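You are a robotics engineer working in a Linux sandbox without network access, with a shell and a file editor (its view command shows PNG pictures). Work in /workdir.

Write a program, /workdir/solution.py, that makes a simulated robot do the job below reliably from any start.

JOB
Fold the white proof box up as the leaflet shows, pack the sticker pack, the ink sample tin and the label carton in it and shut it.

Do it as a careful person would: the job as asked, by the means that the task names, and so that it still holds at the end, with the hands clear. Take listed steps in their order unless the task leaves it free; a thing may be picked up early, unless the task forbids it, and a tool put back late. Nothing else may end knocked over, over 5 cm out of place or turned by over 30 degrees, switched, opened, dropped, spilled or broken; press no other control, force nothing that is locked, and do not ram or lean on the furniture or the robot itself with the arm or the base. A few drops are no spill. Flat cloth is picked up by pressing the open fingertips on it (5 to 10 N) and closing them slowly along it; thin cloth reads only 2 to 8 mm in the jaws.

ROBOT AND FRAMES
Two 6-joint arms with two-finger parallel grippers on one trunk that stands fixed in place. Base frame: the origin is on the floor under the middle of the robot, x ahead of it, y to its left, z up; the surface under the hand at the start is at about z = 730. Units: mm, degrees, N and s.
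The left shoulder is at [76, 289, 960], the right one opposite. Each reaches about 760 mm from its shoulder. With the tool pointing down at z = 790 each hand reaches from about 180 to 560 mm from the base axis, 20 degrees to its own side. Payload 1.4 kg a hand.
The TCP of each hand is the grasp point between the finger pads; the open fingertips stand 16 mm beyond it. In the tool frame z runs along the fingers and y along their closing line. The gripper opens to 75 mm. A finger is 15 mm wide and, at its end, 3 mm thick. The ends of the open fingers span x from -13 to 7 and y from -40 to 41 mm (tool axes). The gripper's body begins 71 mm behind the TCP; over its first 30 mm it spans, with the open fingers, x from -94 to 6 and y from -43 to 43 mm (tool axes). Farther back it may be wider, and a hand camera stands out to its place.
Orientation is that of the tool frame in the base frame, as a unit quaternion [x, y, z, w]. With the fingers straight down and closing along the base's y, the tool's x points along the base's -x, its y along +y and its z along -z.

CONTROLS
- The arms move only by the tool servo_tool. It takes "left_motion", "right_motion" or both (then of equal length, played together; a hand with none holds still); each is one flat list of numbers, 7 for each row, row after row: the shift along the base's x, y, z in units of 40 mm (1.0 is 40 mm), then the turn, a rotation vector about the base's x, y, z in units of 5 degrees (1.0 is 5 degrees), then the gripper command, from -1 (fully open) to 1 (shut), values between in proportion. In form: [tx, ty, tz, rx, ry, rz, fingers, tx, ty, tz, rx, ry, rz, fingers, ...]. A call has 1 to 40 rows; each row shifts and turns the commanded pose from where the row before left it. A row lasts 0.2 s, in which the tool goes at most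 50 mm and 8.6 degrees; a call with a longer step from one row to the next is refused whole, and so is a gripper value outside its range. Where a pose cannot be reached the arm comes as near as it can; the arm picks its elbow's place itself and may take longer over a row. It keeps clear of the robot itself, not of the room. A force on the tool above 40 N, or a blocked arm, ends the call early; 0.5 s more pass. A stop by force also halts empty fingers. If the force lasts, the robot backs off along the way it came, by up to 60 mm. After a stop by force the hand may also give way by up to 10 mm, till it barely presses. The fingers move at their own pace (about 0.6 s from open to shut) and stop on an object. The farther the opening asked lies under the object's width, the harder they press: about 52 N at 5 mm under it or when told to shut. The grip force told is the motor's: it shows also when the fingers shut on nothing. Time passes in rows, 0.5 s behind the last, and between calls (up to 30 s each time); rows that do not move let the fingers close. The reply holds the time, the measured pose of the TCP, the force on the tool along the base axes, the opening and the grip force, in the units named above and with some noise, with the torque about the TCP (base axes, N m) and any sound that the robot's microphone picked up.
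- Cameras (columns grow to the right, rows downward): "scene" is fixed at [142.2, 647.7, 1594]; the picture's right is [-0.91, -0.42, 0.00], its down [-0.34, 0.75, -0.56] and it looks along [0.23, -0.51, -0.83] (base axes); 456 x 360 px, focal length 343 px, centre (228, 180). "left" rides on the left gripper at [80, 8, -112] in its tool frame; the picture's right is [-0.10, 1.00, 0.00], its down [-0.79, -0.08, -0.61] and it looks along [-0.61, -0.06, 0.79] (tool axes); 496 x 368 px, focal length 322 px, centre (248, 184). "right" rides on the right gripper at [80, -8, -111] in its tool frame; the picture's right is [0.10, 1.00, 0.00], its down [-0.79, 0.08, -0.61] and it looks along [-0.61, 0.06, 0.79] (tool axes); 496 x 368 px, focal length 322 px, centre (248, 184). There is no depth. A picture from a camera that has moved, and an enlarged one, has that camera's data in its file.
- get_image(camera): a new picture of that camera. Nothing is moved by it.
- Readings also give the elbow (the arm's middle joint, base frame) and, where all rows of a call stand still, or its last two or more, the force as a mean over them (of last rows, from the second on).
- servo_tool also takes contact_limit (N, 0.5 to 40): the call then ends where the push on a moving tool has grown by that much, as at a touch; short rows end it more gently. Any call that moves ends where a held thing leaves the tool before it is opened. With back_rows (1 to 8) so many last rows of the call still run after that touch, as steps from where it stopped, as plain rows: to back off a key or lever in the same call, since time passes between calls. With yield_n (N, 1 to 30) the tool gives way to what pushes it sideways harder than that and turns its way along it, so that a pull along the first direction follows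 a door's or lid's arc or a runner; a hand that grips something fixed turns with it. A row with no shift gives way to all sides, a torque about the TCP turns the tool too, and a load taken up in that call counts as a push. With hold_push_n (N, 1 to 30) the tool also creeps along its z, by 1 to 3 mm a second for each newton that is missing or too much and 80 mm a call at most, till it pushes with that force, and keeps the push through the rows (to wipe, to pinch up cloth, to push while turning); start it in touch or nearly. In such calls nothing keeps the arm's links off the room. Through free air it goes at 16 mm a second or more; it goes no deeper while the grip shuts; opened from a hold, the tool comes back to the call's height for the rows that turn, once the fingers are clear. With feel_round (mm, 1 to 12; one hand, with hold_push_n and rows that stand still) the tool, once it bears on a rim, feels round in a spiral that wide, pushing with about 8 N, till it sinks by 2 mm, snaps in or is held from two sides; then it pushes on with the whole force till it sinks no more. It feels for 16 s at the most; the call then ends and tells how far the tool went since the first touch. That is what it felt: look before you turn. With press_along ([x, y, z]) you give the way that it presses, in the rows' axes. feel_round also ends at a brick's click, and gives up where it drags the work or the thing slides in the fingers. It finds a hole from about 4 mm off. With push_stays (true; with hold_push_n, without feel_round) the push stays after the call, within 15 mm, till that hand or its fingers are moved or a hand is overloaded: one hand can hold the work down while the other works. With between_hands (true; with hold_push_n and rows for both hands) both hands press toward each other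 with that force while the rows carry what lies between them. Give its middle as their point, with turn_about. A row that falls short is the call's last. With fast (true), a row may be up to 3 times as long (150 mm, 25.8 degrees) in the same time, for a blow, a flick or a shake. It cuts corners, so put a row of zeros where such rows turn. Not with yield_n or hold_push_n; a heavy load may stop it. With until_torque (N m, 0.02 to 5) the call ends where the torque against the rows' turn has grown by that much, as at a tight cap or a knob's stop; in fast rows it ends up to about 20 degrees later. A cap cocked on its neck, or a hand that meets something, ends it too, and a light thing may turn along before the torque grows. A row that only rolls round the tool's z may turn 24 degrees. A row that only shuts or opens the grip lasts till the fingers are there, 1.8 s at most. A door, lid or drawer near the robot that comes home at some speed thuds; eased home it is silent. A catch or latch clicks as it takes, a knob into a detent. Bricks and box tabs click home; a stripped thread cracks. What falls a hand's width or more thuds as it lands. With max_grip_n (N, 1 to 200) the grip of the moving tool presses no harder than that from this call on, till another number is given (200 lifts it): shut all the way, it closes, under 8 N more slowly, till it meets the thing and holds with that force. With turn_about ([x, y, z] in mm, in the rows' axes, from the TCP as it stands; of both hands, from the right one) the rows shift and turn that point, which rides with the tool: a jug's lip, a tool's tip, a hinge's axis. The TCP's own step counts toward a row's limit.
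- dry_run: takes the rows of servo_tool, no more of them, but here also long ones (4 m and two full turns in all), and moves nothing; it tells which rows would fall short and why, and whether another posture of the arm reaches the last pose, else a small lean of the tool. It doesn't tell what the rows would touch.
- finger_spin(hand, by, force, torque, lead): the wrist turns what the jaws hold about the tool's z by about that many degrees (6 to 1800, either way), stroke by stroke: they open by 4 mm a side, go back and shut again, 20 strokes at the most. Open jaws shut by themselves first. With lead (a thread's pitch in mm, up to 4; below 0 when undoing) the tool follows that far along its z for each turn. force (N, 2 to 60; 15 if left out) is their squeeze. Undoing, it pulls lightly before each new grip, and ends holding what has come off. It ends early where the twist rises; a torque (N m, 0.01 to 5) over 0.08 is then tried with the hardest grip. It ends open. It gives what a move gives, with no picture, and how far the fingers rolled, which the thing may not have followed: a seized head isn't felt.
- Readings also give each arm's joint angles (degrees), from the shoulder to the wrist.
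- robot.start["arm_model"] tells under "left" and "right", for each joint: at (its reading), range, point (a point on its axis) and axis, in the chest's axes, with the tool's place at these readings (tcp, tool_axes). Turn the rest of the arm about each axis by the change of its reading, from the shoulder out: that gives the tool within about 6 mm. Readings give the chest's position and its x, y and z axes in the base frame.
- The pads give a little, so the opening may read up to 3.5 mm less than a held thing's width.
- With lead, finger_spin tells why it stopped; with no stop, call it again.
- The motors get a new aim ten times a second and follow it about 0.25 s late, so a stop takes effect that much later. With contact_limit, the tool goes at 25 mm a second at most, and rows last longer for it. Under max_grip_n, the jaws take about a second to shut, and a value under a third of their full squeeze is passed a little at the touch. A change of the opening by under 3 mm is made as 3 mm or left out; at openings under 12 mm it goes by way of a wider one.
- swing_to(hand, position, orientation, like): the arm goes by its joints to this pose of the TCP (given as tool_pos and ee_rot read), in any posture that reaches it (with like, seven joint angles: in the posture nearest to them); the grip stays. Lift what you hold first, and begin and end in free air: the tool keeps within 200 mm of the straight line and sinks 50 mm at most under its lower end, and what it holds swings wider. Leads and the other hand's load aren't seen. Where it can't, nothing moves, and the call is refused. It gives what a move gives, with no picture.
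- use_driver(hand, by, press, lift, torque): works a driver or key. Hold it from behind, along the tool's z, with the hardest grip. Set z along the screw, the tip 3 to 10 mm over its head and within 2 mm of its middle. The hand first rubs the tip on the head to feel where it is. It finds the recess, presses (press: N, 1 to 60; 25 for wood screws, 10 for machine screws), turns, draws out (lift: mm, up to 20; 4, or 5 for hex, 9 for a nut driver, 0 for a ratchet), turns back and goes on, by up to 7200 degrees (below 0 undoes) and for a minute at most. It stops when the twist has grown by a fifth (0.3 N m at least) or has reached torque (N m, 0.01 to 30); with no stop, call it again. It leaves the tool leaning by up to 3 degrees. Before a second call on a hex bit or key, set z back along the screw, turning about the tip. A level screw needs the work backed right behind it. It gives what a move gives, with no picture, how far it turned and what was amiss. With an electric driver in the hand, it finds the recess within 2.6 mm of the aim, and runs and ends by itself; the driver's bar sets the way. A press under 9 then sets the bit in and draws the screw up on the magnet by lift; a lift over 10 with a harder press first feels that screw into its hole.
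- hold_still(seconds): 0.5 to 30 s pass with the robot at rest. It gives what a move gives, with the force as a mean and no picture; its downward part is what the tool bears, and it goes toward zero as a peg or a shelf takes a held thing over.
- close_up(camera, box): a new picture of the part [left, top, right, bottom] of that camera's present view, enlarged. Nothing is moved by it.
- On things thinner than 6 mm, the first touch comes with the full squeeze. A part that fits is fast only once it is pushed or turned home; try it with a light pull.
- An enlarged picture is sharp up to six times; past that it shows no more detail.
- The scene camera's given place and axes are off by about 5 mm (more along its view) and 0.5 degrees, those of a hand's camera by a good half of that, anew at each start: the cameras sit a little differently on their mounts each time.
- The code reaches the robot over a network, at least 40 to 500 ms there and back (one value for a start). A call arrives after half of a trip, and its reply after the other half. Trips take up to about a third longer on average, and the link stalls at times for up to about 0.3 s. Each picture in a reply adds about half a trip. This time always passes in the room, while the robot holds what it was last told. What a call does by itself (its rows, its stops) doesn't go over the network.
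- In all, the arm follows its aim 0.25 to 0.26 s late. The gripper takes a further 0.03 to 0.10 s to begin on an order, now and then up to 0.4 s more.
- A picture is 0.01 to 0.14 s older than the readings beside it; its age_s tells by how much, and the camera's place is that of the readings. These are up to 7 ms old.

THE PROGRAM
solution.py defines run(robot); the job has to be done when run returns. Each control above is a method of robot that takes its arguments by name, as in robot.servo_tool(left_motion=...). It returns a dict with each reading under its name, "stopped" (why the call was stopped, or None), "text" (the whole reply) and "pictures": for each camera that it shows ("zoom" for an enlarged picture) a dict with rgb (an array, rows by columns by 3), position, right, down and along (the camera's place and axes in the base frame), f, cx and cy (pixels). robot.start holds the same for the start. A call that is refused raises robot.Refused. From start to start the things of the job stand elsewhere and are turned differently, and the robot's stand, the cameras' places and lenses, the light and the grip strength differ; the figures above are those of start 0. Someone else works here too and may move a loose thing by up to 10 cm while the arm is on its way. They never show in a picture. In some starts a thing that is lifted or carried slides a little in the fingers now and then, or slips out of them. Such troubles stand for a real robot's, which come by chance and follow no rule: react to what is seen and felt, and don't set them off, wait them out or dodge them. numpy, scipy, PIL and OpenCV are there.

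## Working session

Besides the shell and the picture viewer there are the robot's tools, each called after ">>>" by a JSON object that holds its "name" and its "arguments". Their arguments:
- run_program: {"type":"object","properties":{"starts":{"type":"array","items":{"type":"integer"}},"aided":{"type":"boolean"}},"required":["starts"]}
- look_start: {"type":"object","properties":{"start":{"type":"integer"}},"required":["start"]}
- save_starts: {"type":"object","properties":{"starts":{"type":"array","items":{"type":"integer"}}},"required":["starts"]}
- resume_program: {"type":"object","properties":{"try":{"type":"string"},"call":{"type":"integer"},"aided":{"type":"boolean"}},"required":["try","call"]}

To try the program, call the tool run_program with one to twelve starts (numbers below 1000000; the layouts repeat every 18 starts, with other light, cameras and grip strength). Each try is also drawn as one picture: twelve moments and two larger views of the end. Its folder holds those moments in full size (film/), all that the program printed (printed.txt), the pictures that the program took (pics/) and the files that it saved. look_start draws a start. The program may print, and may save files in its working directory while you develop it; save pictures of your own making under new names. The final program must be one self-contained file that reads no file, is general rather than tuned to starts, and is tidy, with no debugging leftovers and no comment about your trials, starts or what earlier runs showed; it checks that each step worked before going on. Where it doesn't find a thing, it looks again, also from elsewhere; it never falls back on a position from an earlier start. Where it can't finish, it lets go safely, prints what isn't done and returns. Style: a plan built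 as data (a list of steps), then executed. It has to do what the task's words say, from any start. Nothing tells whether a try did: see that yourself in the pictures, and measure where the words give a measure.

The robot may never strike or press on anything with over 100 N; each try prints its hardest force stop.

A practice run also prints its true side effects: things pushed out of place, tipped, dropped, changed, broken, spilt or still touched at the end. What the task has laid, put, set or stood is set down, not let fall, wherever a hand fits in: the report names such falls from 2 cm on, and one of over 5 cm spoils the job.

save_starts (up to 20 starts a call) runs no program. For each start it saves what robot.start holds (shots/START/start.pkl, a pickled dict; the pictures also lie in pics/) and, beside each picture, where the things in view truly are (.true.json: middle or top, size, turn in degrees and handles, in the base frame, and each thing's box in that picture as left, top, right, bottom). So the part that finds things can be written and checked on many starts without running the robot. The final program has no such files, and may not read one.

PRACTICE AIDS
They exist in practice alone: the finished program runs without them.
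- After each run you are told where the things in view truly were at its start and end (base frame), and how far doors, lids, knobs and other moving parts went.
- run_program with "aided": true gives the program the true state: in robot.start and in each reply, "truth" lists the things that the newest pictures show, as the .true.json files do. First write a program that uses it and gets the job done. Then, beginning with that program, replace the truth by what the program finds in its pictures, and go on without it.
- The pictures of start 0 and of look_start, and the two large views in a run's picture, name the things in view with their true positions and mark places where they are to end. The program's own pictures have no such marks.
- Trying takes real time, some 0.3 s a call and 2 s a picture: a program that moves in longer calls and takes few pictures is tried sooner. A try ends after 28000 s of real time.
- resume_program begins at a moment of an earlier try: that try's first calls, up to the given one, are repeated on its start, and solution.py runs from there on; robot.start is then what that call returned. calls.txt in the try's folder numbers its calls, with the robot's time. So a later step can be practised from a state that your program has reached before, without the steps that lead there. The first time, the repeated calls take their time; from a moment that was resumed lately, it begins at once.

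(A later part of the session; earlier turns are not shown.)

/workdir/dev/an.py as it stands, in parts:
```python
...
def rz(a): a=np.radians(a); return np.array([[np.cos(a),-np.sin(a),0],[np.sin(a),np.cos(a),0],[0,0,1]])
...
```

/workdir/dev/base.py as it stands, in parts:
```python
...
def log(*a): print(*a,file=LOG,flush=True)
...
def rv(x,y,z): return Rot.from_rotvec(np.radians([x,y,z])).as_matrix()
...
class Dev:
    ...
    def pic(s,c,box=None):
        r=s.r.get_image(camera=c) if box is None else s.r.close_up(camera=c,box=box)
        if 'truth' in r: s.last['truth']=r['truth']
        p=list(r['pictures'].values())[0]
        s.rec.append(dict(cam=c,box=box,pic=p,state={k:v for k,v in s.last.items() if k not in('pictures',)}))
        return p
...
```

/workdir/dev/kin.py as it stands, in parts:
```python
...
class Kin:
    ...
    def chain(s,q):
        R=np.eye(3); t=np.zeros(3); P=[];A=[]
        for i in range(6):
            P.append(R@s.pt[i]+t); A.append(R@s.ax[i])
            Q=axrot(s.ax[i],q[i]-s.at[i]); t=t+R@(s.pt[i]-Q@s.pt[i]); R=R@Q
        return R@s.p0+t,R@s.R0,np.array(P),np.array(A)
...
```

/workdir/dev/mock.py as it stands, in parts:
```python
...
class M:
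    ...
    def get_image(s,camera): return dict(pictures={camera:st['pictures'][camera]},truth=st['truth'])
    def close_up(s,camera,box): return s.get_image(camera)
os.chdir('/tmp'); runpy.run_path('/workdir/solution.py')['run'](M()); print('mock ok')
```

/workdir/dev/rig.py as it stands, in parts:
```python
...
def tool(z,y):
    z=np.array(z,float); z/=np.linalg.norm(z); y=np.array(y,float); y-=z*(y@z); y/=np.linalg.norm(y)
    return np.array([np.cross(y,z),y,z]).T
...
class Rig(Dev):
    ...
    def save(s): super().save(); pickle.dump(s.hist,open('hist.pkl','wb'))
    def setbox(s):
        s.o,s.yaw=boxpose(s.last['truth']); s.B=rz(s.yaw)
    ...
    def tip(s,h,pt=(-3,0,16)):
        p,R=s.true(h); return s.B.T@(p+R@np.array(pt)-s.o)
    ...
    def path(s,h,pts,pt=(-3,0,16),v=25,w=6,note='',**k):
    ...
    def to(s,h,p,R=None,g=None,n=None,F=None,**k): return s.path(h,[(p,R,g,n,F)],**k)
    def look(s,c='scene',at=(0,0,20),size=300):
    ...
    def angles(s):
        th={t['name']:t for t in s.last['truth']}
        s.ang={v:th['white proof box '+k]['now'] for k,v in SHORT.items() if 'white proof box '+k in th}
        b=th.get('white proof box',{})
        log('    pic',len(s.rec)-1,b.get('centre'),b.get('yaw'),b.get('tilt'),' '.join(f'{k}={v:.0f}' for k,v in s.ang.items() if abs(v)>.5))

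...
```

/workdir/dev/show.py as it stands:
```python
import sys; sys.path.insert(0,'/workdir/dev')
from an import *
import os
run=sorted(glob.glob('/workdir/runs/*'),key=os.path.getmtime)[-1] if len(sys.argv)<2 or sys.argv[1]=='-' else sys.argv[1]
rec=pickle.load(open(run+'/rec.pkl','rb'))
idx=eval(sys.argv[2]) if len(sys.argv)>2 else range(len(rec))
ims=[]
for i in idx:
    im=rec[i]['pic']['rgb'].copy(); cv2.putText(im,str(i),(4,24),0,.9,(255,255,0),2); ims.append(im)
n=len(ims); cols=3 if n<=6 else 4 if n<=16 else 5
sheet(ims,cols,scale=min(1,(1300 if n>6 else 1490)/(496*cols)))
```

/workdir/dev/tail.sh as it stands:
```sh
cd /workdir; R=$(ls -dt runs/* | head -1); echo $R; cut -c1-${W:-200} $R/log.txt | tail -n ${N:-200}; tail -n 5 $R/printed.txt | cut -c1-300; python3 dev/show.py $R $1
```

```bash
cd /workdir; sh dev/tail.sh
```

```text
runs/023_start13
['right hand out of reach, approached as far as the arm can: row 11 (row 11: the arm would meet the other arm; short by 20.0 mm and 4.0 degrees)']
['right hand out of reach, approached as far as the arm can: row 1 (row 1: the arm would meet the other arm; short by 11.0 mm and 0.0 degrees)']
3 r  aim [-30. -70.   2.] at [ -11.1 -108.    90.2] F [-1.  -2.7  0.4] w 0.0  right hand out of reach, approached as far as the arm can: row 1 (row 1: the arm would meet the other arm; short by 11.0 m
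['left hand out of reach, approached as far as the arm can: row 2 (row 2: the arm would meet the other arm; short by 7.0 mm and 1.0 degrees)']
7 l  aim [98.2 55.  40.5] at [75.9 62.5  1.7] F [ 4.1 -0.5 -1.2] w 0.0  left hand out of reach, approached as far as the arm can: row 2 (row 2: the arm would meet the other arm; short by 7.0 mm and 1.
    pic 0 [255.0, 91.0, 732.0] -9.0 0 RS=23
    pic 1 [253.0, 92.0, 732.0] -9.0 0 RS=24
['left hand out of reach, approached as far as the arm can: row 1 (row 1: the arm would meet the other arm; short by 19.0 mm and 0.0 degrees)']
['left hand out of reach, approached as far as the arm can: row 1 (row 1: the arm would meet the other arm; short by 30.0 mm and 4.0 degrees)']
['left hand out of reach, approached as far as the arm can: row 1 (row 1: the arm would meet the other arm; short by 23.0 mm and 3.0 degrees)']
14 l  aim [87.4 55.  40.8] at [147.2  52.1  72.1] F [ 2.4 -0.1  0. ] w 0.0  left hand out of reach, approached as far as the arm can: row 1 (row 1: the arm would meet the other arm; short by 23.0 mm a
    pic 2 [253.0, 92.0, 732.0] -9.0 0 RS=24
['left hand out of reach, approached as far as the arm can: row 1 (row 1: the arm would meet the other arm; short by 23.0 mm and 0.0 degrees)']
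    pic 3 [253.0, 92.0, 732.0] -9.0 0 RS=24
['left hand out of reach, approached as far as the arm can: row 1 (row 1: the arm would meet the other arm; short by 4.0 mm and 2.0 degrees)']
['left hand out of reach, approached as far as the arm can: row 1 (row 1: the arm would meet the other arm; short by 20.0 mm and 0.0 degrees)']
['left hand out of reach, approached as far as the arm can: row 1 (row 1: the arm would meet the other arm; short by 31.0 mm and 4.0 degrees)']
['left hand out of reach, approached as far as the arm can: row 1 (row 1: the arm would meet the other arm; short by 26.0 mm and 3.0 degrees)']
21 l  aim [73.9 55.  35.9] at [146.6  52.3  71.8] F [ 2.2 -0.5 -0.8] w 0.0  left hand out of reach, approached as far as the arm can: row 1 (row 1: the arm would meet the other arm; short by 26.0 mm a
    pic 4 [253.0, 92.0, 732.0] -9.0 0 RS=24
['left hand out of reach, approached as far as the arm can: row 1 (row 1: the arm would meet the other arm; short by 29.0 mm and 0.0 degrees)']
    pic 5 [253.0, 92.0, 732.0] -9.0 0 RS=24
['left hand out of reach, approached as far as the arm can: row 1 (row 1: the arm would meet the other arm; short by 4.0 mm and 2.0 degrees)']
['left hand out of reach, approached as far as the arm can: row 1 (row 1: the arm would meet the other arm; short by 21.0 mm and 0.0 degrees)']
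['left hand out of reach, approached as far as the arm can: row 1 (row 1: the arm would meet the other arm; short by 30.0 mm and 4.0 degrees)']
['left hand out of reach, approached as far as the arm can: row 1 (row 1: the arm would meet the other arm; short by 26.0 mm and 3.0 degrees)']
28 l  aim [62.6 55.  26.8] at [146.6  52.3  71.8] F [ 2.2 -0.2 -0.5] w 0.0  left hand out of reach, approached as far as the arm can: row 1 (row 1: the arm would meet the other arm; short by 26.0 mm a
    pic 6 [253.0, 92.0, 732.0] -9.0 0 RS=24
['left hand out of reach, approached as far as the arm can: row 1 (row 1: the arm would meet the other arm; short by 33.0 mm and 0.0 degrees)']
    pic 7 [253.0, 92.0, 732.0] -9.0 0 RS=24
['left hand out of reach, approached as far as the arm can: row 1 (row 1: the arm would meet the other arm; short by 4.0 mm and 2.0 degrees)']
['left hand out of reach, approached as far as the arm can: row 1 (row 1: the arm would meet the other arm; short by 20.0 mm and 0.0 degrees)']
['left hand out of reach, approached as far as the arm can: row 1 (row 1: the arm would meet the other arm; short by 32.0 mm and 4.0 degrees)']
['left hand out of reach, approached as far as the arm can: row 1 (row 1: the arm would meet the other arm; short by 25.0 mm and 3.0 degrees)']
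35 l  aim [54.7 55.  14.6] at [147.8  52.8  71.4] F [ 2.4 -0.7 -0.3] w 0.0  left hand out of reach, approached as far as the arm can: row 1 (row 1: the arm would meet the other arm; short by 25.0 mm a
    pic 8 [253.0, 92.0, 732.0] -9.0 0 RS=24
['left hand out of reach, approached as far as the arm can: row 1 (row 1: the arm would meet the other arm; short by 40.0 mm and 0.0 degrees)']
    pic 9 [253.0, 92.0, 732.0] -9.0 0 RS=24
```

View /tmp/m.png

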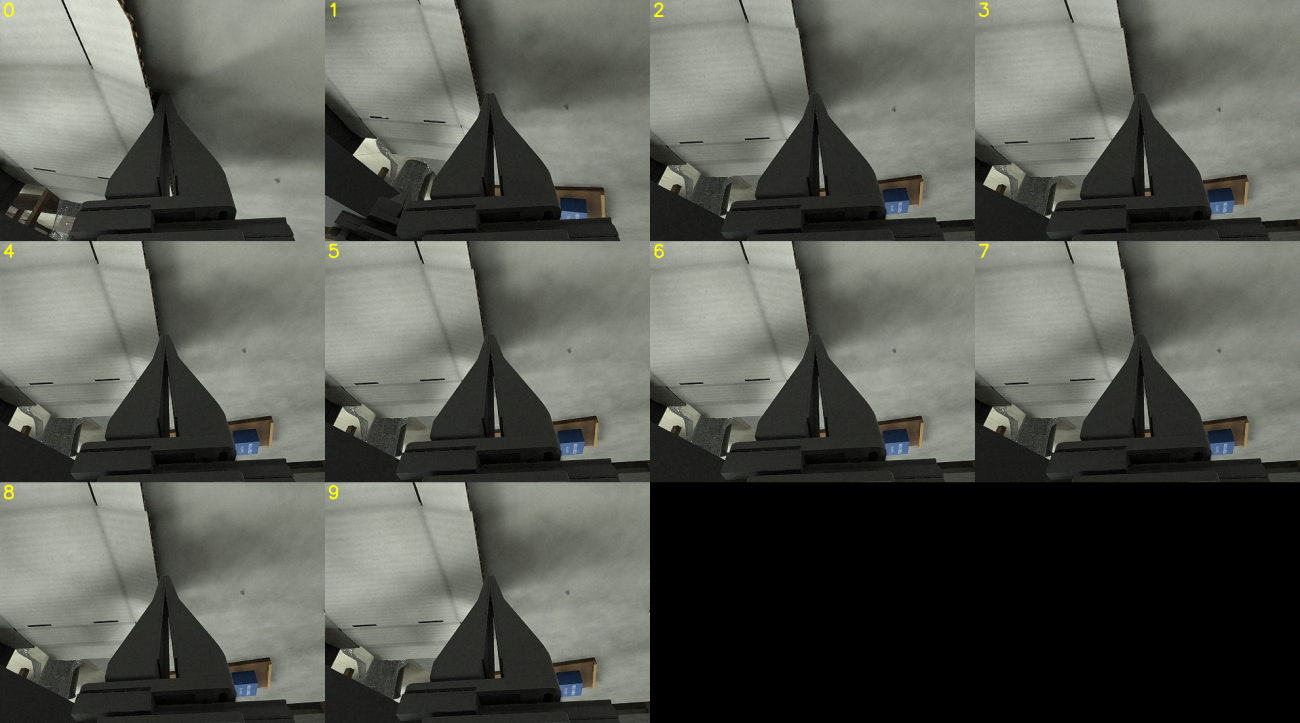

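```bash
cd /workdir; cat > solution.py <<'E'
import sys,os,traceback
sys.path.insert(0,'/workdir/dev')
from rig import *
def run(robot):
    d=Rig(robot,13)
    try: go(d)
    except Exception: log(traceback.format_exc()[-300:])
    finally: d.save()
def go(d):
    d.o=np.array([310,78,730.]); d.yaw=-13; d.B=rz(-13)
    h='left'; R0=tool([0,-.1,-1],[1,0,0]); v=20
    W=lambda:d.last[h+'_gripper_width']
    def st(n): log('      ',n,d.tip(h,(-3,-W()/2,16)),d.tip(h,(-3,W()/2,16)),d.last[h+'_gripper_force'],W(),d.B.T@d.last[h+'_contact_force'],d.B.T@d.last[h+'_wrist_torque'])
    a0=28
    for top in (90,115,140):
        t=min(25,90-a0); R=rv(0,t,0)@R0; e=91.5+49*np.cos(np.radians(a0))
        B=(-3,25,16); d.to(h,[e+15,v,70],R,1-50/37.5,pt=B,note='q'); d.to(h,[e-2,v,1],pt=B,note='q'); st('down')
        p=d.tip(h)
        for w in (35,22,12,0):
            d.to(h,[p[0],v,2+w/2*np.sin(np.radians(t))+6*(w<15)],g=1-w/37.5,n=4,max_grip_n=40,note='q'); st(w)
        d.look(h); p=d.tip(h)
        for a in range(90,top+1,25):
            d.to(h,[p[0],v,8],rv(0,90-a,0)@R0,note='q'); st(a)
        d.look(h); d.to(h,[p[0],v,8],R0,note='q'); d.look(h)
        d.to(h,[p[0]+10,v,12],g=-1,n=4,note='q');  d.to(h,[p[0]+10,v,70],note='q'); d.look(h); d.setbox(); a0=d.ang['RS']
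E
python3 dev/mock.py 13; tail -n 3 /tmp/log.txt
```

```text
mock ok
                                  ^^^^^^^^^^^^^^^^^^^^^^^^^^^^^
RuntimeError: unreach
```

```bash
cd /workdir; cat /tmp/log.txt | cut -c1-150 | head -20
```

```text
UNREACH left [ 33.1  57.3  49.6  86.   76.  -41.5] 2.0491977113696755
 57, in path
    rows,aim,cmd=s.mk(h,s.conv(h,pts,pt),v,w)
                 ~~~~^^^^^^^^^^^^^^^^^^^^^^^^
  File "/workdir/dev/rig.py", line 37, in mk
    if e>1: log('UNREACH',h,q,e); raise RuntimeError('unreach')
                                  ^^^^^^^^^^^^^^^^^^^^^^^^^^^^^
RuntimeError: unreach
```

```bash
cd /workdir; cat > /tmp/w.py <<'E'
import sys; sys.path.insert(0,'/workdir/dev')
from an import *; from kin import *
st=pickle.load(open('shots/13/start.pkl','rb')); K=Kin(st,'left'); DOWN=np.diag([-1.,1,-1])
def rv(x,y,z): return Rot.from_rotvec(np.radians([x,y,z])).as_matrix()
p,R,P,A=K.chain(np.array([0,30,90,60,90,0.])); print(p,R,P,A,sep='\n')
for roll in (0,90):
  for z in (0,50,120,220):
    row=[]
    for r in (150,200,250,300,350,400,450,500,550,600,650,700):
        ok=[]
        for t in range(-85,50,5):
            R=rv(0,t,0)@rz(roll)@DOWN; q,e=K.ik(np.array([60+r,300,730+z])-R@[-3,0,16],R,[0,50,70,40,90,roll])
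            if e<1: ok.append(t)
        row.append(f'{r}:{min(ok)}..{max(ok)}' if ok else f'{r}:-')
    print(roll,z,' '.join(row))
E
python3 /tmp/w.py
```

```text
[410.2 300.  877.8]
[[-1. -0.  0.]
 [-0.  1. -0.]
 [-0. -0. -1.]]
[[  60.   300.   919.1]
 [  79.9  300.   960. ]
 [ 212.   300.  1188.7]
 [ 454.1  299.9 1118.1]
 [ 493.7  300.  1044.1]
 [ 454.2  300.  1008.8]]
[[ 0.  0. -1.]
 [ 0.  1.  0.]
 [ 0.  1.  0.]
 [ 0.  1. -0.]
 [ 1. -0.  0.]
 [-0.  0.  1.]]
0 0 150:-15..45 200:-25..45 250:-40..45 300:-50..35 350:-55..30 400:-60..20 450:-65..5 500:-75..-5 550:-80..-15 600:-85..-25 650:-85..-40 700:-85..-50
0 50 150:-20..45 200:-30..45 250:-40..45 300:-55..35 350:-60..25 400:-65..15 450:-70..5 500:-75..-5 550:-80..-15 600:-85..-25 650:-85..-40 700:-85..-50
0 120 150:-45..45 200:-45..45 250:-50..35 300:-60..25 350:-70..20 400:-75..10 450:-80..0 500:-85..-10 550:-85..-20 600:-85..-30 650:-85..-40 700:-85..-55
0 220 150:-55..20 200:-65..15 250:-75..15 300:-75..10 350:-85..5 400:-85..-5 450:-85..-10 500:-85..-20 550:-85..-30 600:-85..-40 650:-85..-50 700:-85..-60
90 0 150:-70..45 200:-20..45 250:-30..45 300:-45..40 350:-50..30 400:-55..25 450:-65..15 500:-70..5 550:-75..-5 600:-85..-20 650:-85..-30 700:-85..-45
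90 50 150:-85..45 200:-25..45 250:-35..45 300:-45..35 350:-55..30 400:-60..20 450:-65..15 500:-70..5 550:-80..-10 600:-85..-20 650:-85..-30 700:-85..-45
90 120 150:-85..45 200:-35..40 250:-40..35 300:-50..30 350:-65..20 400:-70..15 450:-75..5 500:-80..0 550:-85..-10 600:-85..-20 650:-85..-35 700:-85..-45
90 220 150:-85..15 200:-65..15 250:-65..15 300:-65..10 350:-75..5 400:-85..0 450:-85..-5 500:-85..-10 550:-85..-20 600:-85..-30 650:-85..-40 700:-85..-50
```

```bash
cd /workdir; sed -i 's/t=min(25,90-a0)/t=min(17,90-a0)/; s/d.to(h,\[e+15,v,70\]/d.to(h,[e+12,v,60]/' solution.py; python3 dev/mock.py 13; tail -n 3 /tmp/log.txt; grep UNRE /tmp/log.txt
```

```text
mock ok
                                  ^^^^^^^^^^^^^^^^^^^^^^^^^^^^^
RuntimeError: unreach

UNREACH left [ 31.2  71.6  28.9  86.   80.8 -70.6] 12.232544967425076
    if e>1: log('UNREACH',h,q,e); raise RuntimeError('unreach')
```

>>> {"name": "resume_program", "arguments": {"try": "022_start13", "call": 56, "aided": true}}

```text
start 13: the program ran to its end; ended at 166 s after 45 calls; force stops 0; side effects: none; picture: runs/024_start13/film.png
truly, at the start (base frame, mm): white proof box middle [362.0, 59.0, 731.0], turned -11.0 degrees; sticker pack middle [306.0, -268.0, 749.0], turned -82.0 degrees; white proof box inside top [362.0, 61.0, 733.0], turned -11.0 degrees; ink sample tin middle [394.0, -265.0, 753.0], turned -85.0 degrees; label carton middle [483.0, -249.0, 752.0], turned -89.0 degrees; white proof box left side middle [247.0, 81.0, 731.0], turned to 0.0 degrees (shut 90.0, open 0.0); proofs board middle [398.0, -260.0, 737.0], turned -85.0 degrees; white proof box left front ear middle [226.0, -29.0, 731.0], turned to -0.0 degrees (shut 90.0, open 0.0); white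 proof box front wall middle [340.0, -51.0, 731.0], turned to -0.0 degrees (shut 90.0, open 0.0); white proof box inner wall middle [330.0, -106.0, 731.0], turned to -0.0 degrees (shut 90.0, open 0.0); white proof box wall top middle [335.0, -79.0, 731.0], turned to -0.0 degrees (shut 90.0, open 0.0); white proof box left back ear middle [269.0, 190.0, 731.0], turned to 0.0 degrees (shut 90.0, open 0.0); white proof box back wall middle [383.0, 169.0, 731.0], turned to -0.0 degrees (shut 90.0, open 0.0); white proof box right side middle [476.0, 37.0, 731.0], turned to 0.0 degrees (shut 90.0, open 0.0); white proof box right front ear middle [455.0, -74.0, 731.0], turned to -0.0 degrees (shut 90.0, open 0.0); white proof box right back ear middle [497.0, 146.0, 731.0], turned to 0.0 degrees (shut 90.0, open 0.0)
truly, at the end (base frame, mm): white proof box middle [316.0, 75.0, 732.0], turned -15.0 degrees; sticker pack middle [306.0, -268.0, 749.0], turned -82.0 degrees; white proof box inside top [317.0, 77.0, 733.0], turned -15.0 degrees; ink sample tin middle [394.0, -265.0, 753.0], turned -85.0 degrees; label carton middle [483.0, -249.0, 752.0], turned -89.0 degrees; white proof box right side middle [413.0, 49.0, 755.0], turned to 70.9 degrees (shut 90.0, open 0.0); white proof box right back ear middle [442.0, 156.0, 755.0], turned to -1.0 degrees (shut 90.0, open 0.0); white proof box right front ear middle [384.0, -59.0, 755.0], turned to -1.1 degrees (shut 90.0, open 0.0); white proof box back wall middle [346.0, 183.0, 731.0], turned to -0.0 degrees (shut 90.0, open 0.0); white proof box front wall middle [287.0, -33.0, 732.0], turned to 0.1 degrees (shut 90.0, open 0.0); white proof box wall top middle [280.0, -60.0, 732.0], turned to 0.0 degrees (shut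 90.0, open 0.0); proofs board middle [398.0, -260.0, 737.0], turned -85.0 degrees; white proof box lid middle [373.0, 286.0, 731.0], turned to 0.0 degrees (shut 90.0, open 0.0); white proof box left side middle [204.0, 106.0, 732.0], turned to 1.0 degrees (shut 90.0, open 0.0); white proof box inner wall middle [272.0, -87.0, 732.0], turned to 0.0 degrees (shut 90.0, open 0.0); white proof box left back ear middle [233.0, 213.0, 732.0], turned to 0.7 degrees (shut 90.0, open 0.0)
truly, parts that move: white proof box left side turns from 90 (shut) to 0 (open) degrees: 0 at the start, 0 to 1 on the way, 1 at the end; white proof box left front ear turns from 90 (shut) to 0 (open) degrees: -0 at the start, -0 to -0 on the way, -0 at the end; white proof box front wall turns from 90 (shut) to 0 (open) degrees: -0 at the start, -0.2 to 0.1 on the way, 0.1 at the end; white proof box inner wall turns from 90 (shut) to 0 (open) degrees: -0 at the start, -0 to -0 on the way, 0 at the end; white proof box wall top turns from 90 (shut) to 0 (open) degrees: -0 at the start, -0 to -0 on the way, 0 at the end; white proof box left back ear turns from 90 (shut) to 0 (open) degrees: 0 at the start, 0 to 0.7 on the way, 0.7 at the end; white proof box back wall turns from 90 (shut) to 0 (open) degrees: -0 at the start, -0 to 0.4 on the way, -0 at the end; white proof box right side turns from 90 (shut) to 0 (open) degrees: 0 at the start, 0 to 138.1 on the way, 70.9 at the end
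```

```bash
cd /workdir; sh dev/tail.sh
```

```text
runs/024_start13
       down [88.7 20.8 14.9] [137.4  20.6   0.1] 0.1 50.9 [ 2.8 -0.2 -0.3] [ 0.  0. -0.]
       35 [99.7 20.4 13.6] [132.5  20.3   3.8] 0.0 34.2 [-3.3  1.4  0.8] [ 0. -0.  0.]
       22 [105.   19.7  10.6] [126.5  19.7   4.1] 0.7 22.4 [-1.6  0.3  1.6] [-0. -0. -0.]
       12 [108.   20.1  18.4] [120.5  20.2  14.5] 11.8 13.1 [1.8 0.4 2.9] [0.1 0.2 0.1]
       0 [99.7 20.6 28.2] [102.2  20.6  27.3] 45.2 2.6 [ 4.3 -1.7  8.6] [-0.1  0.4 -0.2]
    pic 0 [307.0, 79.0, 731.0] -13.0 0 RS=69
       90 [89.5 20.7 30.9] [91.7 20.7 30.8] 45.6 2.2 [ 1.5 -0.7 13.4] [-0.1  0.4 -0.2]
    pic 1 [307.0, 79.0, 731.0] -13.0 0 RS=86
    pic 2 [307.0, 79.0, 731.0] -13.0 0 RS=86
    pic 3 [301.0, 79.0, 732.0] -14.0 0 RS=44
       down [81.  21.3 18.7] [128.8  21.3   4.5] 0.1 49.9 [0.5 0.2 1.1] [0. 0. 0.]
       35 [89.7 20.5 11.9] [123.1  20.5   1.8] 0.1 34.9 [-6.2  2.6  1. ] [ 0. -0. -0.]
       22 [96.1 20.5  8.6] [116.9  20.5   2.2] 0.1 21.8 [-3.1  0.9  0.4] [ 0.1 -0.   0. ]
       12 [97.6 20.5 11.5] [108.5  20.6   7.9] 1.5 11.5 [-0.4  0.3  0.4] [0.  0.1 0. ]
       0 [98.4 21.2 11.8] [100.5  21.2  11.1] 51.6 2.2 [ 2.3 -0.3  2. ] [-0.1  0.2 -0. ]
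    pic 4 [305.0, 78.0, 731.0] -14.0 0 RS=71
       90 [94.7 21.3 12.7] [96.9 21.3 12.6] 51.6 2.2 [ 2.8 -2.3  5.2] [0.2 0.3 0.1]
       115 [101.1  21.8  10.8] [103.1  21.8  11.7] 51.8 2.2 [ 0.5 -0.8  4.6] [0.1 0.2 0.1]
    pic 5 [318.0, 76.0, 731.0] -14.0 0 RS=115
    pic 6 [317.0, 75.0, 732.0] -14.0 0 RS=92
    pic 7 [312.0, 76.0, 732.0] -14.0 0 RS=58
       down [74.3 20.6 17.5] [122.1  20.6   3.2] 0.1 49.9 [0.2 0.1 1.6] [0. 0. 0.]
       35 [84.3 20.3 12.4] [118.   20.5   2.3] 0.0 35.2 [-3.2  0.4  1.4] [-0. -0.  0.]
       22 [90.1 19.8  8.2] [111.2  19.9   1.7] 0.0 22.1 [ 1.1 -0.   0.2] [0. 0. 0.]
       12 [92.6 20.5  7.5] [104.5  20.5   3.8] 1.2 12.5 [ 3.  -0.   0.6] [-0. -0.  0.]
       0 [93.1 21.3  7.9] [95.1 21.3  7.2] 41.9 2.2 [ 2.2 -0.9  0.8] [0.  0.1 0. ]
    pic 8 [314.0, 76.0, 732.0] -14.0 0 RS=72
       90 [91.4 21.1  8.1] [93.6 21.2  8. ] 42.6 2.2 [ 2.7 -1.3  2.4] [0.2 0.1 0. ]
       115 [94.1 22.5  6.6] [96.1 22.6  7.5] 42.8 2.2 [ 0.8 -1.2  2.3] [0.2 0.2 0.1]
       140 [94.2 22.6  5. ] [95.6 22.6  6.6] 43.9 2.2 [ 0.4 -0.5  3.3] [ 0.1  0.4 -0. ]
    pic 9 [323.0, 77.0, 733.0] -15.0 1 LS=1 RS=138 RFE=-3 LBE=1 RBE=-3
    pic 10 [317.0, 75.0, 732.0] -15.0 0 LS=1 RS=91 RFE=-1 LBE=1 RBE=-1
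    pic 11 [316.0, 75.0, 732.0] -15.0 0 LS=1 RS=71 RFE=-1 LBE=1 RBE=-1
```

```bash
cd /workdir; cat > solution.py <<'E'
import sys,os,traceback
sys.path.insert(0,'/workdir/dev')
from rig import *
def run(robot):
    d=Rig(robot,9)
    try: go(d)
    except Exception: log(traceback.format_exc()[-300:])
    finally: d.save()
def go(d):
    h='left'
    W=lambda:d.last[h+'_gripper_width']
    def st(n): log('      ',n,d.tip(h,(-3,W()/2,16))[[0,2]],d.tip(h,(-3,-W()/2,16))[[0,2]],d.last[h+'_gripper_force'],W(),d.B.T@d.last[h+'_contact_force'],(d.B.T@d.last[h+'_wrist_torque'])[1].round(2))
    for lean,F,tilts in ((0,6,(2,5)),(0,10,(2,5)),(0,20,(2,5)),(-.3,6,(2,5)),(-.3,10,(2,5)),(.3,10,(2,5)),(-.1,10,(2,5,7,9,11,13,15,17,19,21))):
        R0=tool([0,lean,-1],[1,0,0]); log('lean',lean,'F',F)
        R=rv(0,-2.4,0)@R0; A=(-3,37.5,16); B=(-3,-37.5,16); v=0
        Wr=[(A,[0,0,-20]),(B,[0,0,-6])]
        d.to(h,[-70,v,30],R,-1,pt=A,note='q'); d.path(h,[([-70,v,4],),([-70,v,2],None,None,None,Wr)],pt=A,v=10,note='q')
        r=d.to(h,[-70,v,2],g=1,n=10,pt=A,max_grip_n=F,note='q',F=Wr); st('shut')
        p=d.tip(h,(-3,W()/2,16))
        for a in tilts:
            A=(-3,W()/2,16); B=(-3,-W()/2,16)
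            r=d.to(h,[p[0],v,2],rv(0,a,0)@R0,pt=A,w=1.5,note='q',F=[(A,[0,0,-27]),(B,[0,0,2])]); st(a)
            if W()<45: break
        d.pic(h,[90,100,190,175]); d.angles(); A=(-3,37.5,16)
        d.to(h,[p[0],v,6],R,g=-1,pt=A,n=4,note='q'); d.to(h,[p[0],v,30],pt=A,note='q'); d.look(h); d.setbox()
E
python3 dev/mock.py 9; tail -n 3 /tmp/log.txt
```

```text
mock ok
       2 [-216.5  -22.3] [-216.5  -22.3] 0 0.0 [0. 0. 0.] 0.0
    pic 12 [474.0, 153.0, 731.0] -15.0 0 
    pic 13 [474.0, 153.0, 731.0] -15.0 0 
```

>>> {"name": "run_program", "arguments": {"starts": [9], "aided": true}}

```text
start 9: the program ran to its end; ended at 120 s after 69 calls; force stops 0; side effects: none; picture: runs/025_start9/film.png
truly, at the start (base frame, mm): white proof box middle [474.0, 153.0, 731.0], turned -15.0 degrees; sticker pack middle [500.0, -378.0, 749.0], turned 29.0 degrees; white proof box inside top [475.0, 154.0, 733.0], turned -15.0 degrees; ink sample tin middle [466.0, -297.0, 753.0], turned 26.0 degrees; label carton middle [419.0, -220.0, 752.0], turned 22.0 degrees; white proof box left front ear middle [333.0, 74.0, 731.0], turned to -0.0 degrees (shut 90.0, open 0.0); white proof box inner wall middle [432.0, -10.0, 731.0], turned to -0.0 degrees (shut 90.0, open 0.0); white proof box wall top middle [439.0, 17.0, 731.0], turned to -0.0 degrees (shut 90.0, open 0.0); white proof box left side middle [362.0, 182.0, 731.0], turned to 0.0 degrees (shut 90.0, open 0.0); white proof box front wall middle [446.0, 45.0, 731.0], turned to -0.0 degrees (shut 90.0, open 0.0); proofs board middle [460.0, -294.0, 737.0], turned 26.0 degrees; white proof box left back ear middle [390.0, 290.0, 731.0], turned to 0.0 degrees (shut 90.0, open 0.0); white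 proof box right front ear middle [559.0, 14.0, 731.0], turned to -0.0 degrees (shut 90.0, open 0.0); white proof box back wall middle [503.0, 261.0, 731.0], turned to -0.0 degrees (shut 90.0, open 0.0); white proof box right side middle [587.0, 123.0, 731.0], turned to 0.0 degrees (shut 90.0, open 0.0)
truly, at the end (base frame, mm): white proof box middle [451.0, 158.0, 731.0], turned -16.0 degrees; sticker pack middle [500.0, -378.0, 749.0], turned 29.0 degrees; white proof box inside top [452.0, 160.0, 733.0], turned -16.0 degrees; ink sample tin middle [466.0, -297.0, 753.0], turned 26.0 degrees; label carton middle [419.0, -220.0, 752.0], turned 22.0 degrees; white proof box left side middle [339.0, 190.0, 733.0], turned to 3.0 degrees (shut 90.0, open 0.0); white proof box left back ear middle [369.0, 297.0, 733.0], turned to 0.0 degrees (shut 90.0, open 0.0); white proof box left front ear middle [309.0, 81.0, 733.0], turned to 0.0 degrees (shut 90.0, open 0.0); white proof box back wall middle [482.0, 266.0, 732.0], turned to 0.0 degrees (shut 90.0, open 0.0); white proof box front wall middle [421.0, 50.0, 732.0], turned to 0.0 degrees (shut 90.0, open 0.0); white proof box wall top middle [413.0, 23.0, 732.0], turned to -0.0 degrees (shut 90.0, open 0.0); white proof box inner wall middle [406.0, -4.0, 732.0], turned to -0.0 degrees (shut 90.0, open 0.0); white proof box left lid wing middle [409.0, 400.0, 732.0], turned to 0.0 degrees (shut 90.0, open 0.0); white proof box right side middle [564.0, 126.0, 732.0], turned to 0.0 degrees (shut 90.0, open 0.0); white proof box lid middle [511.0, 368.0, 732.0], turned to -0.0 degrees (shut 90.0, open 0.0); white proof box right back ear middle [594.0, 234.0, 732.0], turned to 0.0 degrees (shut 90.0, open 0.0)
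truly, parts that move: white proof box left front ear turns from 90 (shut) to 0 (open) degrees: -0 at the start, -0 to -0 on the way, 0 at the end; white proof box inner wall turns from 90 (shut) to 0 (open) degrees: -0 at the start, -0 to -0 on the way, -0 at the end; white proof box wall top turns from 90 (shut) to 0 (open) degrees: -0 at the start, -0 to -0 on the way, -0 at the end; white proof box left side turns from 90 (shut) to 0 (open) degrees: 0 at the start, 0 to 18.8 on the way, 3 at the end; white proof box front wall turns from 90 (shut) to 0 (open) degrees: -0 at the start, -0 to -0 on the way, 0 at the end; white proof box left back ear turns from 90 (shut) to 0 (open) degrees: 0 at the start, 0 to 0 on the way, 0 at the end; white proof box right front ear turns from 90 (shut) to 0 (open) degrees: -0 at the start, -0 to -0 on the way, 0 at the end; white proof box back wall turns from 90 (shut) to 0 (open) degrees: -0 at the start, -0 to -0 on the way, 0 at the end
```

```bash
cd /workdir; sh dev/tail.sh "range(0,14,2)"
```

```text
runs/025_start9
lean 0 F 6
       shut [-84.   -1.5] [-147.    -2.2] 5.9 63.0 [-1.5  1.  26.3] -1.03
       2 [-84.1  -0. ] [-147.1    1.8] 5.5 63.0 [-0.2 -1.3 23.3] -1.12
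       5 [-83.1   0.5] [-146.    5.] 5.6 63.0 [-1.1 -1.  22.8] -1.2
    pic 0 [474.0, 153.0, 731.0] -15.0 0 LS=6
    pic 1 [473.0, 153.0, 732.0] -15.0 0 
lean 0 F 10
       shut [-86.6  -2.1] [-150.2   -2.6] 9.3 63.6 [-1.1 -0.5 26.3] -0.89
       2 [-86.   -0.1] [-149.6    1.7] 9.1 63.6 [-0.9 -1.5 23.2] -1.1
       5 [-85.5   0.4] [-148.7    4.9] 8.5 63.4 [-1.7 -1.5 24.4] -1.23
    pic 2 [470.0, 154.0, 731.0] -15.0 0 LS=6
    pic 3 [470.0, 154.0, 732.0] -15.0 0 
lean 0 F 20
       shut [-84.6  -2. ] [-149.7   -2.6] 16.0 65.1 [ 0.1 -0.1 26.4] -0.74
       2 [-84.5   0.1] [-149.6    1.6] 16.2 65.1 [ 0.6 -1.2 21.8] -1.07
       5 [-83.8   0.2] [-148.5    5. ] 19.7 64.9 [-1.2 -1.3 23.7] -1.18
    pic 4 [467.0, 155.0, 731.0] -15.0 0 LS=7
    pic 5 [467.0, 155.0, 731.0] -15.0 0 
lean -0.3 F 6
       shut [-84.6  -0.9] [-151.4   -0.9] 5.5 66.8 [ 2.3 -1.1 27.8] -0.35
       2 [-83.9   0.2] [-150.7    2.2] 5.1 66.8 [-0.8  0.1 24.3] -1.3
       5 [-83.8   0.4] [-150.2    5.1] 4.8 66.6 [-0.8 -0.  23.6] -1.33
    pic 6 [463.0, 155.0, 731.0] -15.0 0 LS=6
    pic 7 [463.0, 155.0, 732.0] -15.0 0 
lean -0.3 F 10
       shut [-84.1  -0.7] [-150.5   -0.8] 7.1 66.4 [ 1.5 -0.7 27.7] -0.33
       2 [-84.7  -0.8] [-151.1    1.3] 6.5 66.4 [-1.1 -1.3 24.3] -1.31
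       5 [-85.3  -0.1] [-149.9    5.6] 13.7 64.9 [-2.  -1.6 25.7] -1.24
    pic 8 [460.0, 156.0, 731.0] -15.0 0 LS=7
    pic 9 [460.0, 156.0, 732.0] -15.0 0 
lean 0.3 F 10
       shut [-81.3   0.6] [-147.2    0.2] 9.3 65.9 [ 1.4 -1.4 28.4] -0.38
       2 [-80.    1.3] [-145.9    3.1] 9.5 65.9 [-0.8  0.4 26.4] -1.13
       5 [-79.3   1.4] [-144.9    5.9] 9.2 65.7 [-0.5 -0.5 24.4] -1.17
    pic 10 [457.0, 157.0, 731.0] -15.0 0 LS=6
    pic 11 [457.0, 157.0, 732.0] -15.0 0 
lean -0.1 F 10
       shut [-87.1  -2.3] [-151.4   -2.4] 11.6 64.3 [ 0.5 -0.5 26.3] -0.83
       2 [-85.5   0.6] [-149.8    2. ] 11.7 64.3 [-0.4 -0.9 23.5] -1.14
       5 [-85.2   0.9] [-149.     5.5] 10.9 64.0 [-2.  -1.1 23.9] -1.18
       7 [-85.   1.] [-148.5    7.6] 10.1 63.8 [-2.5 -1.1 24.8] -1.26
       9 [-84.3   1.5] [-147.3   10.4] 9.0 63.6 [-1.4 -1.5 24.5] -1.24
       11 [-82.6   1.6] [-145.1   12.4] 7.7 63.4 [-1.5 -2.  26. ] -1.25
       13 [-81.8   1.7] [-143.7   14.3] 7.3 63.2 [-2.  -1.9 26. ] -1.27
       15 [-80.8   2.2] [-142.1   16.7] 6.2 63.0 [-1.8 -2.4 25. ] -1.22
       17 [-87.2   1.9] [-111.     7.4] 0.1 24.4 [ 1.4 -1.  23.6] -0.56
    pic 12 [452.0, 158.0, 731.0] -16.0 0 LS=3
    pic 13 [451.0, 158.0, 731.0] -16.0 0 LS=3
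```

View /tmp/m.png

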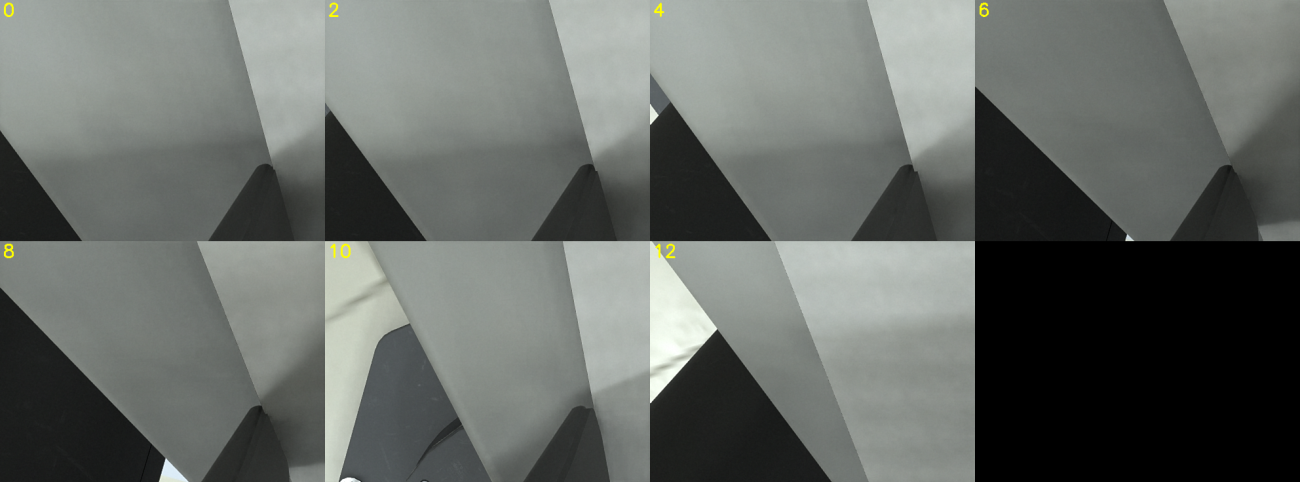

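```bash
cd /workdir; tail -n 2 runs/024_start13/calls.txt; cat > solution.py <<'E'
import sys,os,traceback
sys.path.insert(0,'/workdir/dev')
from rig import *
def run(robot):
    d=Rig(robot,13)
    try: go(d)
    except Exception: log(traceback.format_exc()[-300:])
    finally: d.save()
def go(d):
    d.o=np.array([316,75,730.]); d.yaw=-15; d.B=rz(-15)
    h='left'; R0=tool([0,-.1,-1],[1,0,0]); v=20
    W=lambda:d.last[h+'_gripper_width']
    def st(n): log('      ',n,d.tip(h,(-3,-W()/2,16))[[0,2]],d.tip(h,(-3,W()/2,16))[[0,2]],d.last[h+'_gripper_force'],W(),d.B.T@d.last[h+'_contact_force'],(d.B.T@d.last[h+'_wrist_torque'])[1].round(2))
    A=lambda w:(-3,-w/2,16); u=91.5-50
    d.to(h,[u,v,70],R0,-1,pt=A(75),note='q'); d.path(h,[([u,v,5],),([u,v,2],None,None,None,[0,0,-12])],pt=A(75),v=12,note='q'); st('down')
    for w,t in ((72,20),(62,35),(50,40),(38,40),(28,38),(20,30),(14,25)):
        d.to(h,[u,v,2],rv(0,-t,0)@R0,g=1-w/37.5,pt=A(w),F=[0,0,-18],n=5,note='q',max_grip_n=20); st(w); d.look(h)
    d.to(h,[u,v,15],rv(0,-35,0)@R0,g=-1,pt=A(75),n=8,note='q'); d.to(h,[u,v,15],R0,pt=A(75),note='q'); d.to(h,[u,v,70],pt=A(75),note='q'); d.look(h)
E
python3 dev/mock.py 13; tail -n 3 /tmp/log.txt
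```

```text
100 165.7 s servo_tool
101 165.8 s get_image
mock ok
       14 [-33.9 -40.3] [-20.1 -38.1] 0 13.999999999999998 [0. 0. 0.] 0.0
    pic 6 [362.0, 59.0, 731.0] -11.0 0 
    pic 7 [362.0, 59.0, 731.0] -11.0 0 
```

>>> {"name": "resume_program", "arguments": {"try": "024_start13", "call": 101, "aided": true}}

```text
start 13: the program ran to its end; ended at 187 s after 20 calls; force stops 0; side effects: none; picture: runs/026_start13/film.png
truly, at the start (base frame, mm): white proof box middle [362.0, 59.0, 731.0], turned -11.0 degrees; sticker pack middle [306.0, -268.0, 749.0], turned -82.0 degrees; white proof box inside top [362.0, 61.0, 733.0], turned -11.0 degrees; ink sample tin middle [394.0, -265.0, 753.0], turned -85.0 degrees; label carton middle [483.0, -249.0, 752.0], turned -89.0 degrees; white proof box left side middle [247.0, 81.0, 731.0], turned to 0.0 degrees (shut 90.0, open 0.0); proofs board middle [398.0, -260.0, 737.0], turned -85.0 degrees; white proof box left front ear middle [226.0, -29.0, 731.0], turned to -0.0 degrees (shut 90.0, open 0.0); white proof box front wall middle [340.0, -51.0, 731.0], turned to -0.0 degrees (shut 90.0, open 0.0); white proof box inner wall middle [330.0, -106.0, 731.0], turned to -0.0 degrees (shut 90.0, open 0.0); white proof box wall top middle [335.0, -79.0, 731.0], turned to -0.0 degrees (shut 90.0, open 0.0); white proof box left back ear middle [269.0, 190.0, 731.0], turned to 0.0 degrees (shut 90.0, open 0.0); white proof box back wall middle [383.0, 169.0, 731.0], turned to -0.0 degrees (shut 90.0, open 0.0); white proof box right side middle [476.0, 37.0, 731.0], turned to 0.0 degrees (shut 90.0, open 0.0); white proof box right front ear middle [455.0, -74.0, 731.0], turned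 to -0.0 degrees (shut 90.0, open 0.0); white proof box right back ear middle [497.0, 146.0, 731.0], turned to 0.0 degrees (shut 90.0, open 0.0)
truly, at the end (base frame, mm): white proof box middle [302.0, 80.0, 732.0], turned -16.0 degrees; sticker pack middle [306.0, -268.0, 749.0], turned -82.0 degrees; white proof box inside top [302.0, 82.0, 733.0], turned -16.0 degrees; ink sample tin middle [394.0, -265.0, 753.0], turned -85.0 degrees; label carton middle [483.0, -249.0, 752.0], turned -89.0 degrees; white proof box right side middle [394.0, 54.0, 756.0], turned to 81.2 degrees (shut 90.0, open 0.0); white proof box right back ear middle [424.0, 161.0, 756.0], turned to 0.1 degrees (shut 90.0, open 0.0); white proof box right front ear middle [363.0, -54.0, 756.0], turned to 0.0 degrees (shut 90.0, open 0.0); white proof box back wall middle [332.0, 188.0, 731.0], turned to -0.0 degrees (shut 90.0, open 0.0); white proof box front wall middle [271.0, -27.0, 732.0], turned to 0.0 degrees (shut 90.0, open 0.0); white proof box wall top middle [264.0, -55.0, 732.0], turned to 0.0 degrees (shut 90.0, open 0.0); proofs board middle [398.0, -260.0, 737.0], turned -85.0 degrees; white proof box left side middle [190.0, 112.0, 732.0], turned to 1.0 degrees (shut 90.0, open 0.0); white proof box inner wall middle [256.0, -82.0, 732.0], turned to 0.0 degrees (shut 90.0, open 0.0); white proof box lid middle [362.0, 290.0, 731.0], turned to 0.0 degrees (shut 90.0, open 0.0); white proof box left back ear middle [220.0, 219.0, 732.0], turned to 0.7 degrees (shut 90.0, open 0.0)
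truly, parts that move: white proof box left side turns from 90 (shut) to 0 (open) degrees: 0 at the start, 0 to 1 on the way, 1 at the end; white proof box left front ear turns from 90 (shut) to 0 (open) degrees: -0 at the start, -0 to -0 on the way, -0 at the end; white proof box front wall turns from 90 (shut) to 0 (open) degrees: -0 at the start, -0.2 to 0.1 on the way, 0 at the end; white proof box inner wall turns from 90 (shut) to 0 (open) degrees: -0 at the start, -0 to -0 on the way, 0 at the end; white proof box wall top turns from 90 (shut) to 0 (open) degrees: -0 at the start, -0 to -0 on the way, 0 at the end; white proof box left back ear turns from 90 (shut) to 0 (open) degrees: 0 at the start, 0 to 0.7 on the way, 0.7 at the end; white proof box back wall turns from 90 (shut) to 0 (open) degrees: -0 at the start, -0 to 0.4 on the way, -0 at the end; white proof box right side turns from 90 (shut) to 0 (open) degrees: 0 at the start, 0 to 140.4 on the way, 81.2 at the end
```

```bash
cd /workdir; sh dev/tail.sh
```

```text
runs/026_start13
       down [41.6  1.6] [116.5   2. ] 0.0 74.9 [ 0.3 -0.   8.7] 0.34
       72 [39.9  1.2] [107.2  24.9] 0.0 71.4 [ 3.4 -1.  11.9] 0.48
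    pic 0 [317.0, 75.0, 731.0] -15.0 0 LS=1 RS=79 RFE=-1 LBE=1 RBE=-1
       62 [36.2 -0.8] [88.7 33.5] 0.0 62.7 [ 4.4 -0.2  9.7] 0.12
    pic 1 [315.0, 76.0, 731.0] -15.0 0 LS=1 RS=96 RFE=-1 LBE=1 RBE=-1
       50 [29.6 -2.3] [69.8 27.3] 0.0 49.9 [ 4.3 -0.1 10.2] 0.12
    pic 2 [309.0, 78.0, 731.0] -16.0 0 LS=1 RS=112 RFE=-1 LBE=1 RBE=-1
       38 [30.2 -2.7] [59.8 19.2] 0.1 36.8 [ 1.9  0.6 12. ] 0.09
    pic 3 [308.0, 78.0, 731.0] -16.0 0 LS=1 RS=127 RFE=-1 LBE=1 RBE=-1
       28 [32.2 -1.3] [54.3 14.5] 3.9 27.2 [ 2.8 -0.6 10. ] -0.22
    pic 4 [307.0, 78.0, 731.0] -16.0 0 LS=1 RS=139 RFE=-5 LBE=1 RBE=-5
       20 [38.6  4. ] [56.6 14.4] 4.0 20.8 [ 1.6 -0.4 10.9] -0.31
    pic 5 [307.0, 79.0, 731.0] -16.0 0 LS=1 RS=140 RFE=-8 LBE=1 RBE=-8
       14 [43.4  7.6] [56.9 14.2] 3.7 15.0 [ 0.7 -0.5 10.4] -0.28
    pic 6 [306.0, 79.0, 731.0] -16.0 0 LS=1 RS=140 RFE=-9 LBE=1 RBE=-9
    pic 7 [302.0, 80.0, 732.0] -16.0 0 LS=1 RS=81 LBE=1
```

View /tmp/m.png

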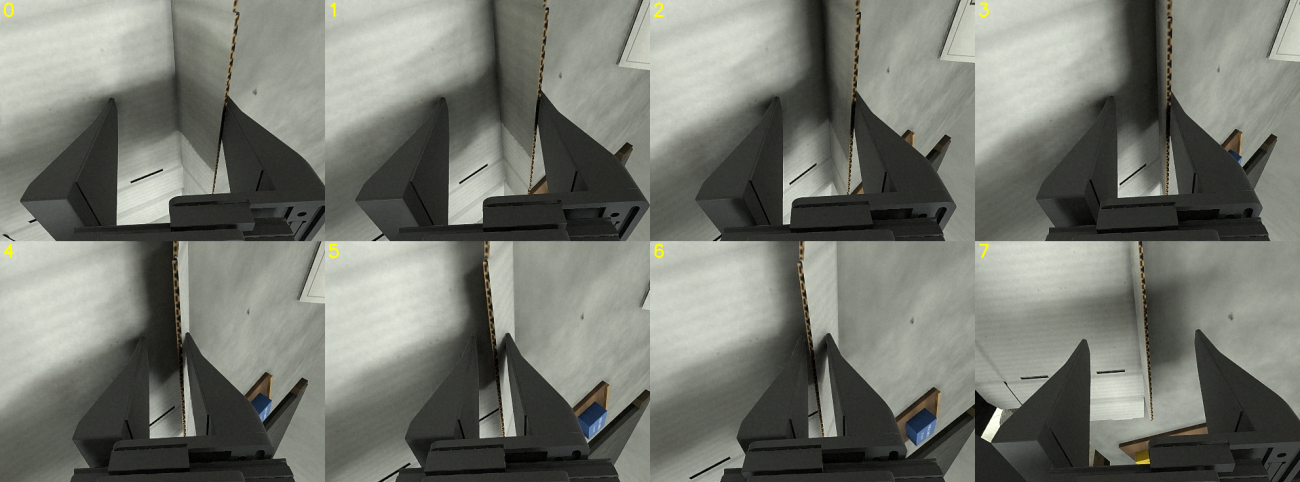

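```bash
cd /workdir; cat > solution.py <<'E'
import sys,os,traceback
sys.path.insert(0,'/workdir/dev')
from rig import *
def run(robot):
    d=Rig(robot,13)
    try: go(d)
    except Exception: log(traceback.format_exc()[-300:])
    finally: d.save()
def go(d):
    d.o=np.array([316,75,730.]); d.yaw=-15; d.B=rz(-15)
    h='left'; R0=tool([0,-.1,-1],[1,0,0]); v=20
    def wait(t):
        r=d.r.hold_still(seconds=t); log('   wait',t,r['time'])
    for top,T in ((110,0),(110,30),(110,0),(138,0),(138,0),(138,10),(138,30),(138,90)):
        d.to(h,[97,v,60],R0,0,note='q'); d.to(h,[97,v,10],note='q'); d.to(h,[95,v,10],g=1,n=4,max_grip_n=30,note='q')
        t=np.radians(top); d.to(h,[91.5+8*np.cos(t),v,1.5+8*np.sin(t)],rv(0,90-top,0)@R0,note='q'); log('top',top,T); d.look(h)
        while T>0: wait(min(T,30)); T-=30
        d.to(h,[94,v,10],R0,note='q'); d.to(h,[94,v,12],g=-.3,n=3,note='q'); d.look(h); d.setbox()
    wait(30); d.look(h); wait(30); wait(30); d.look(h)
E
python3 dev/mock.py 13; tail -n 3 /tmp/log.txt; sed -i 's/    def close_up/    def hold_still(s,seconds): return s.servo_tool()\n    def close_up/' dev/mock.py
```

```text
mock ok
      ^^^^^^^^^^^^^^
AttributeError: 'M' object has no attribute 'hold_still'
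```

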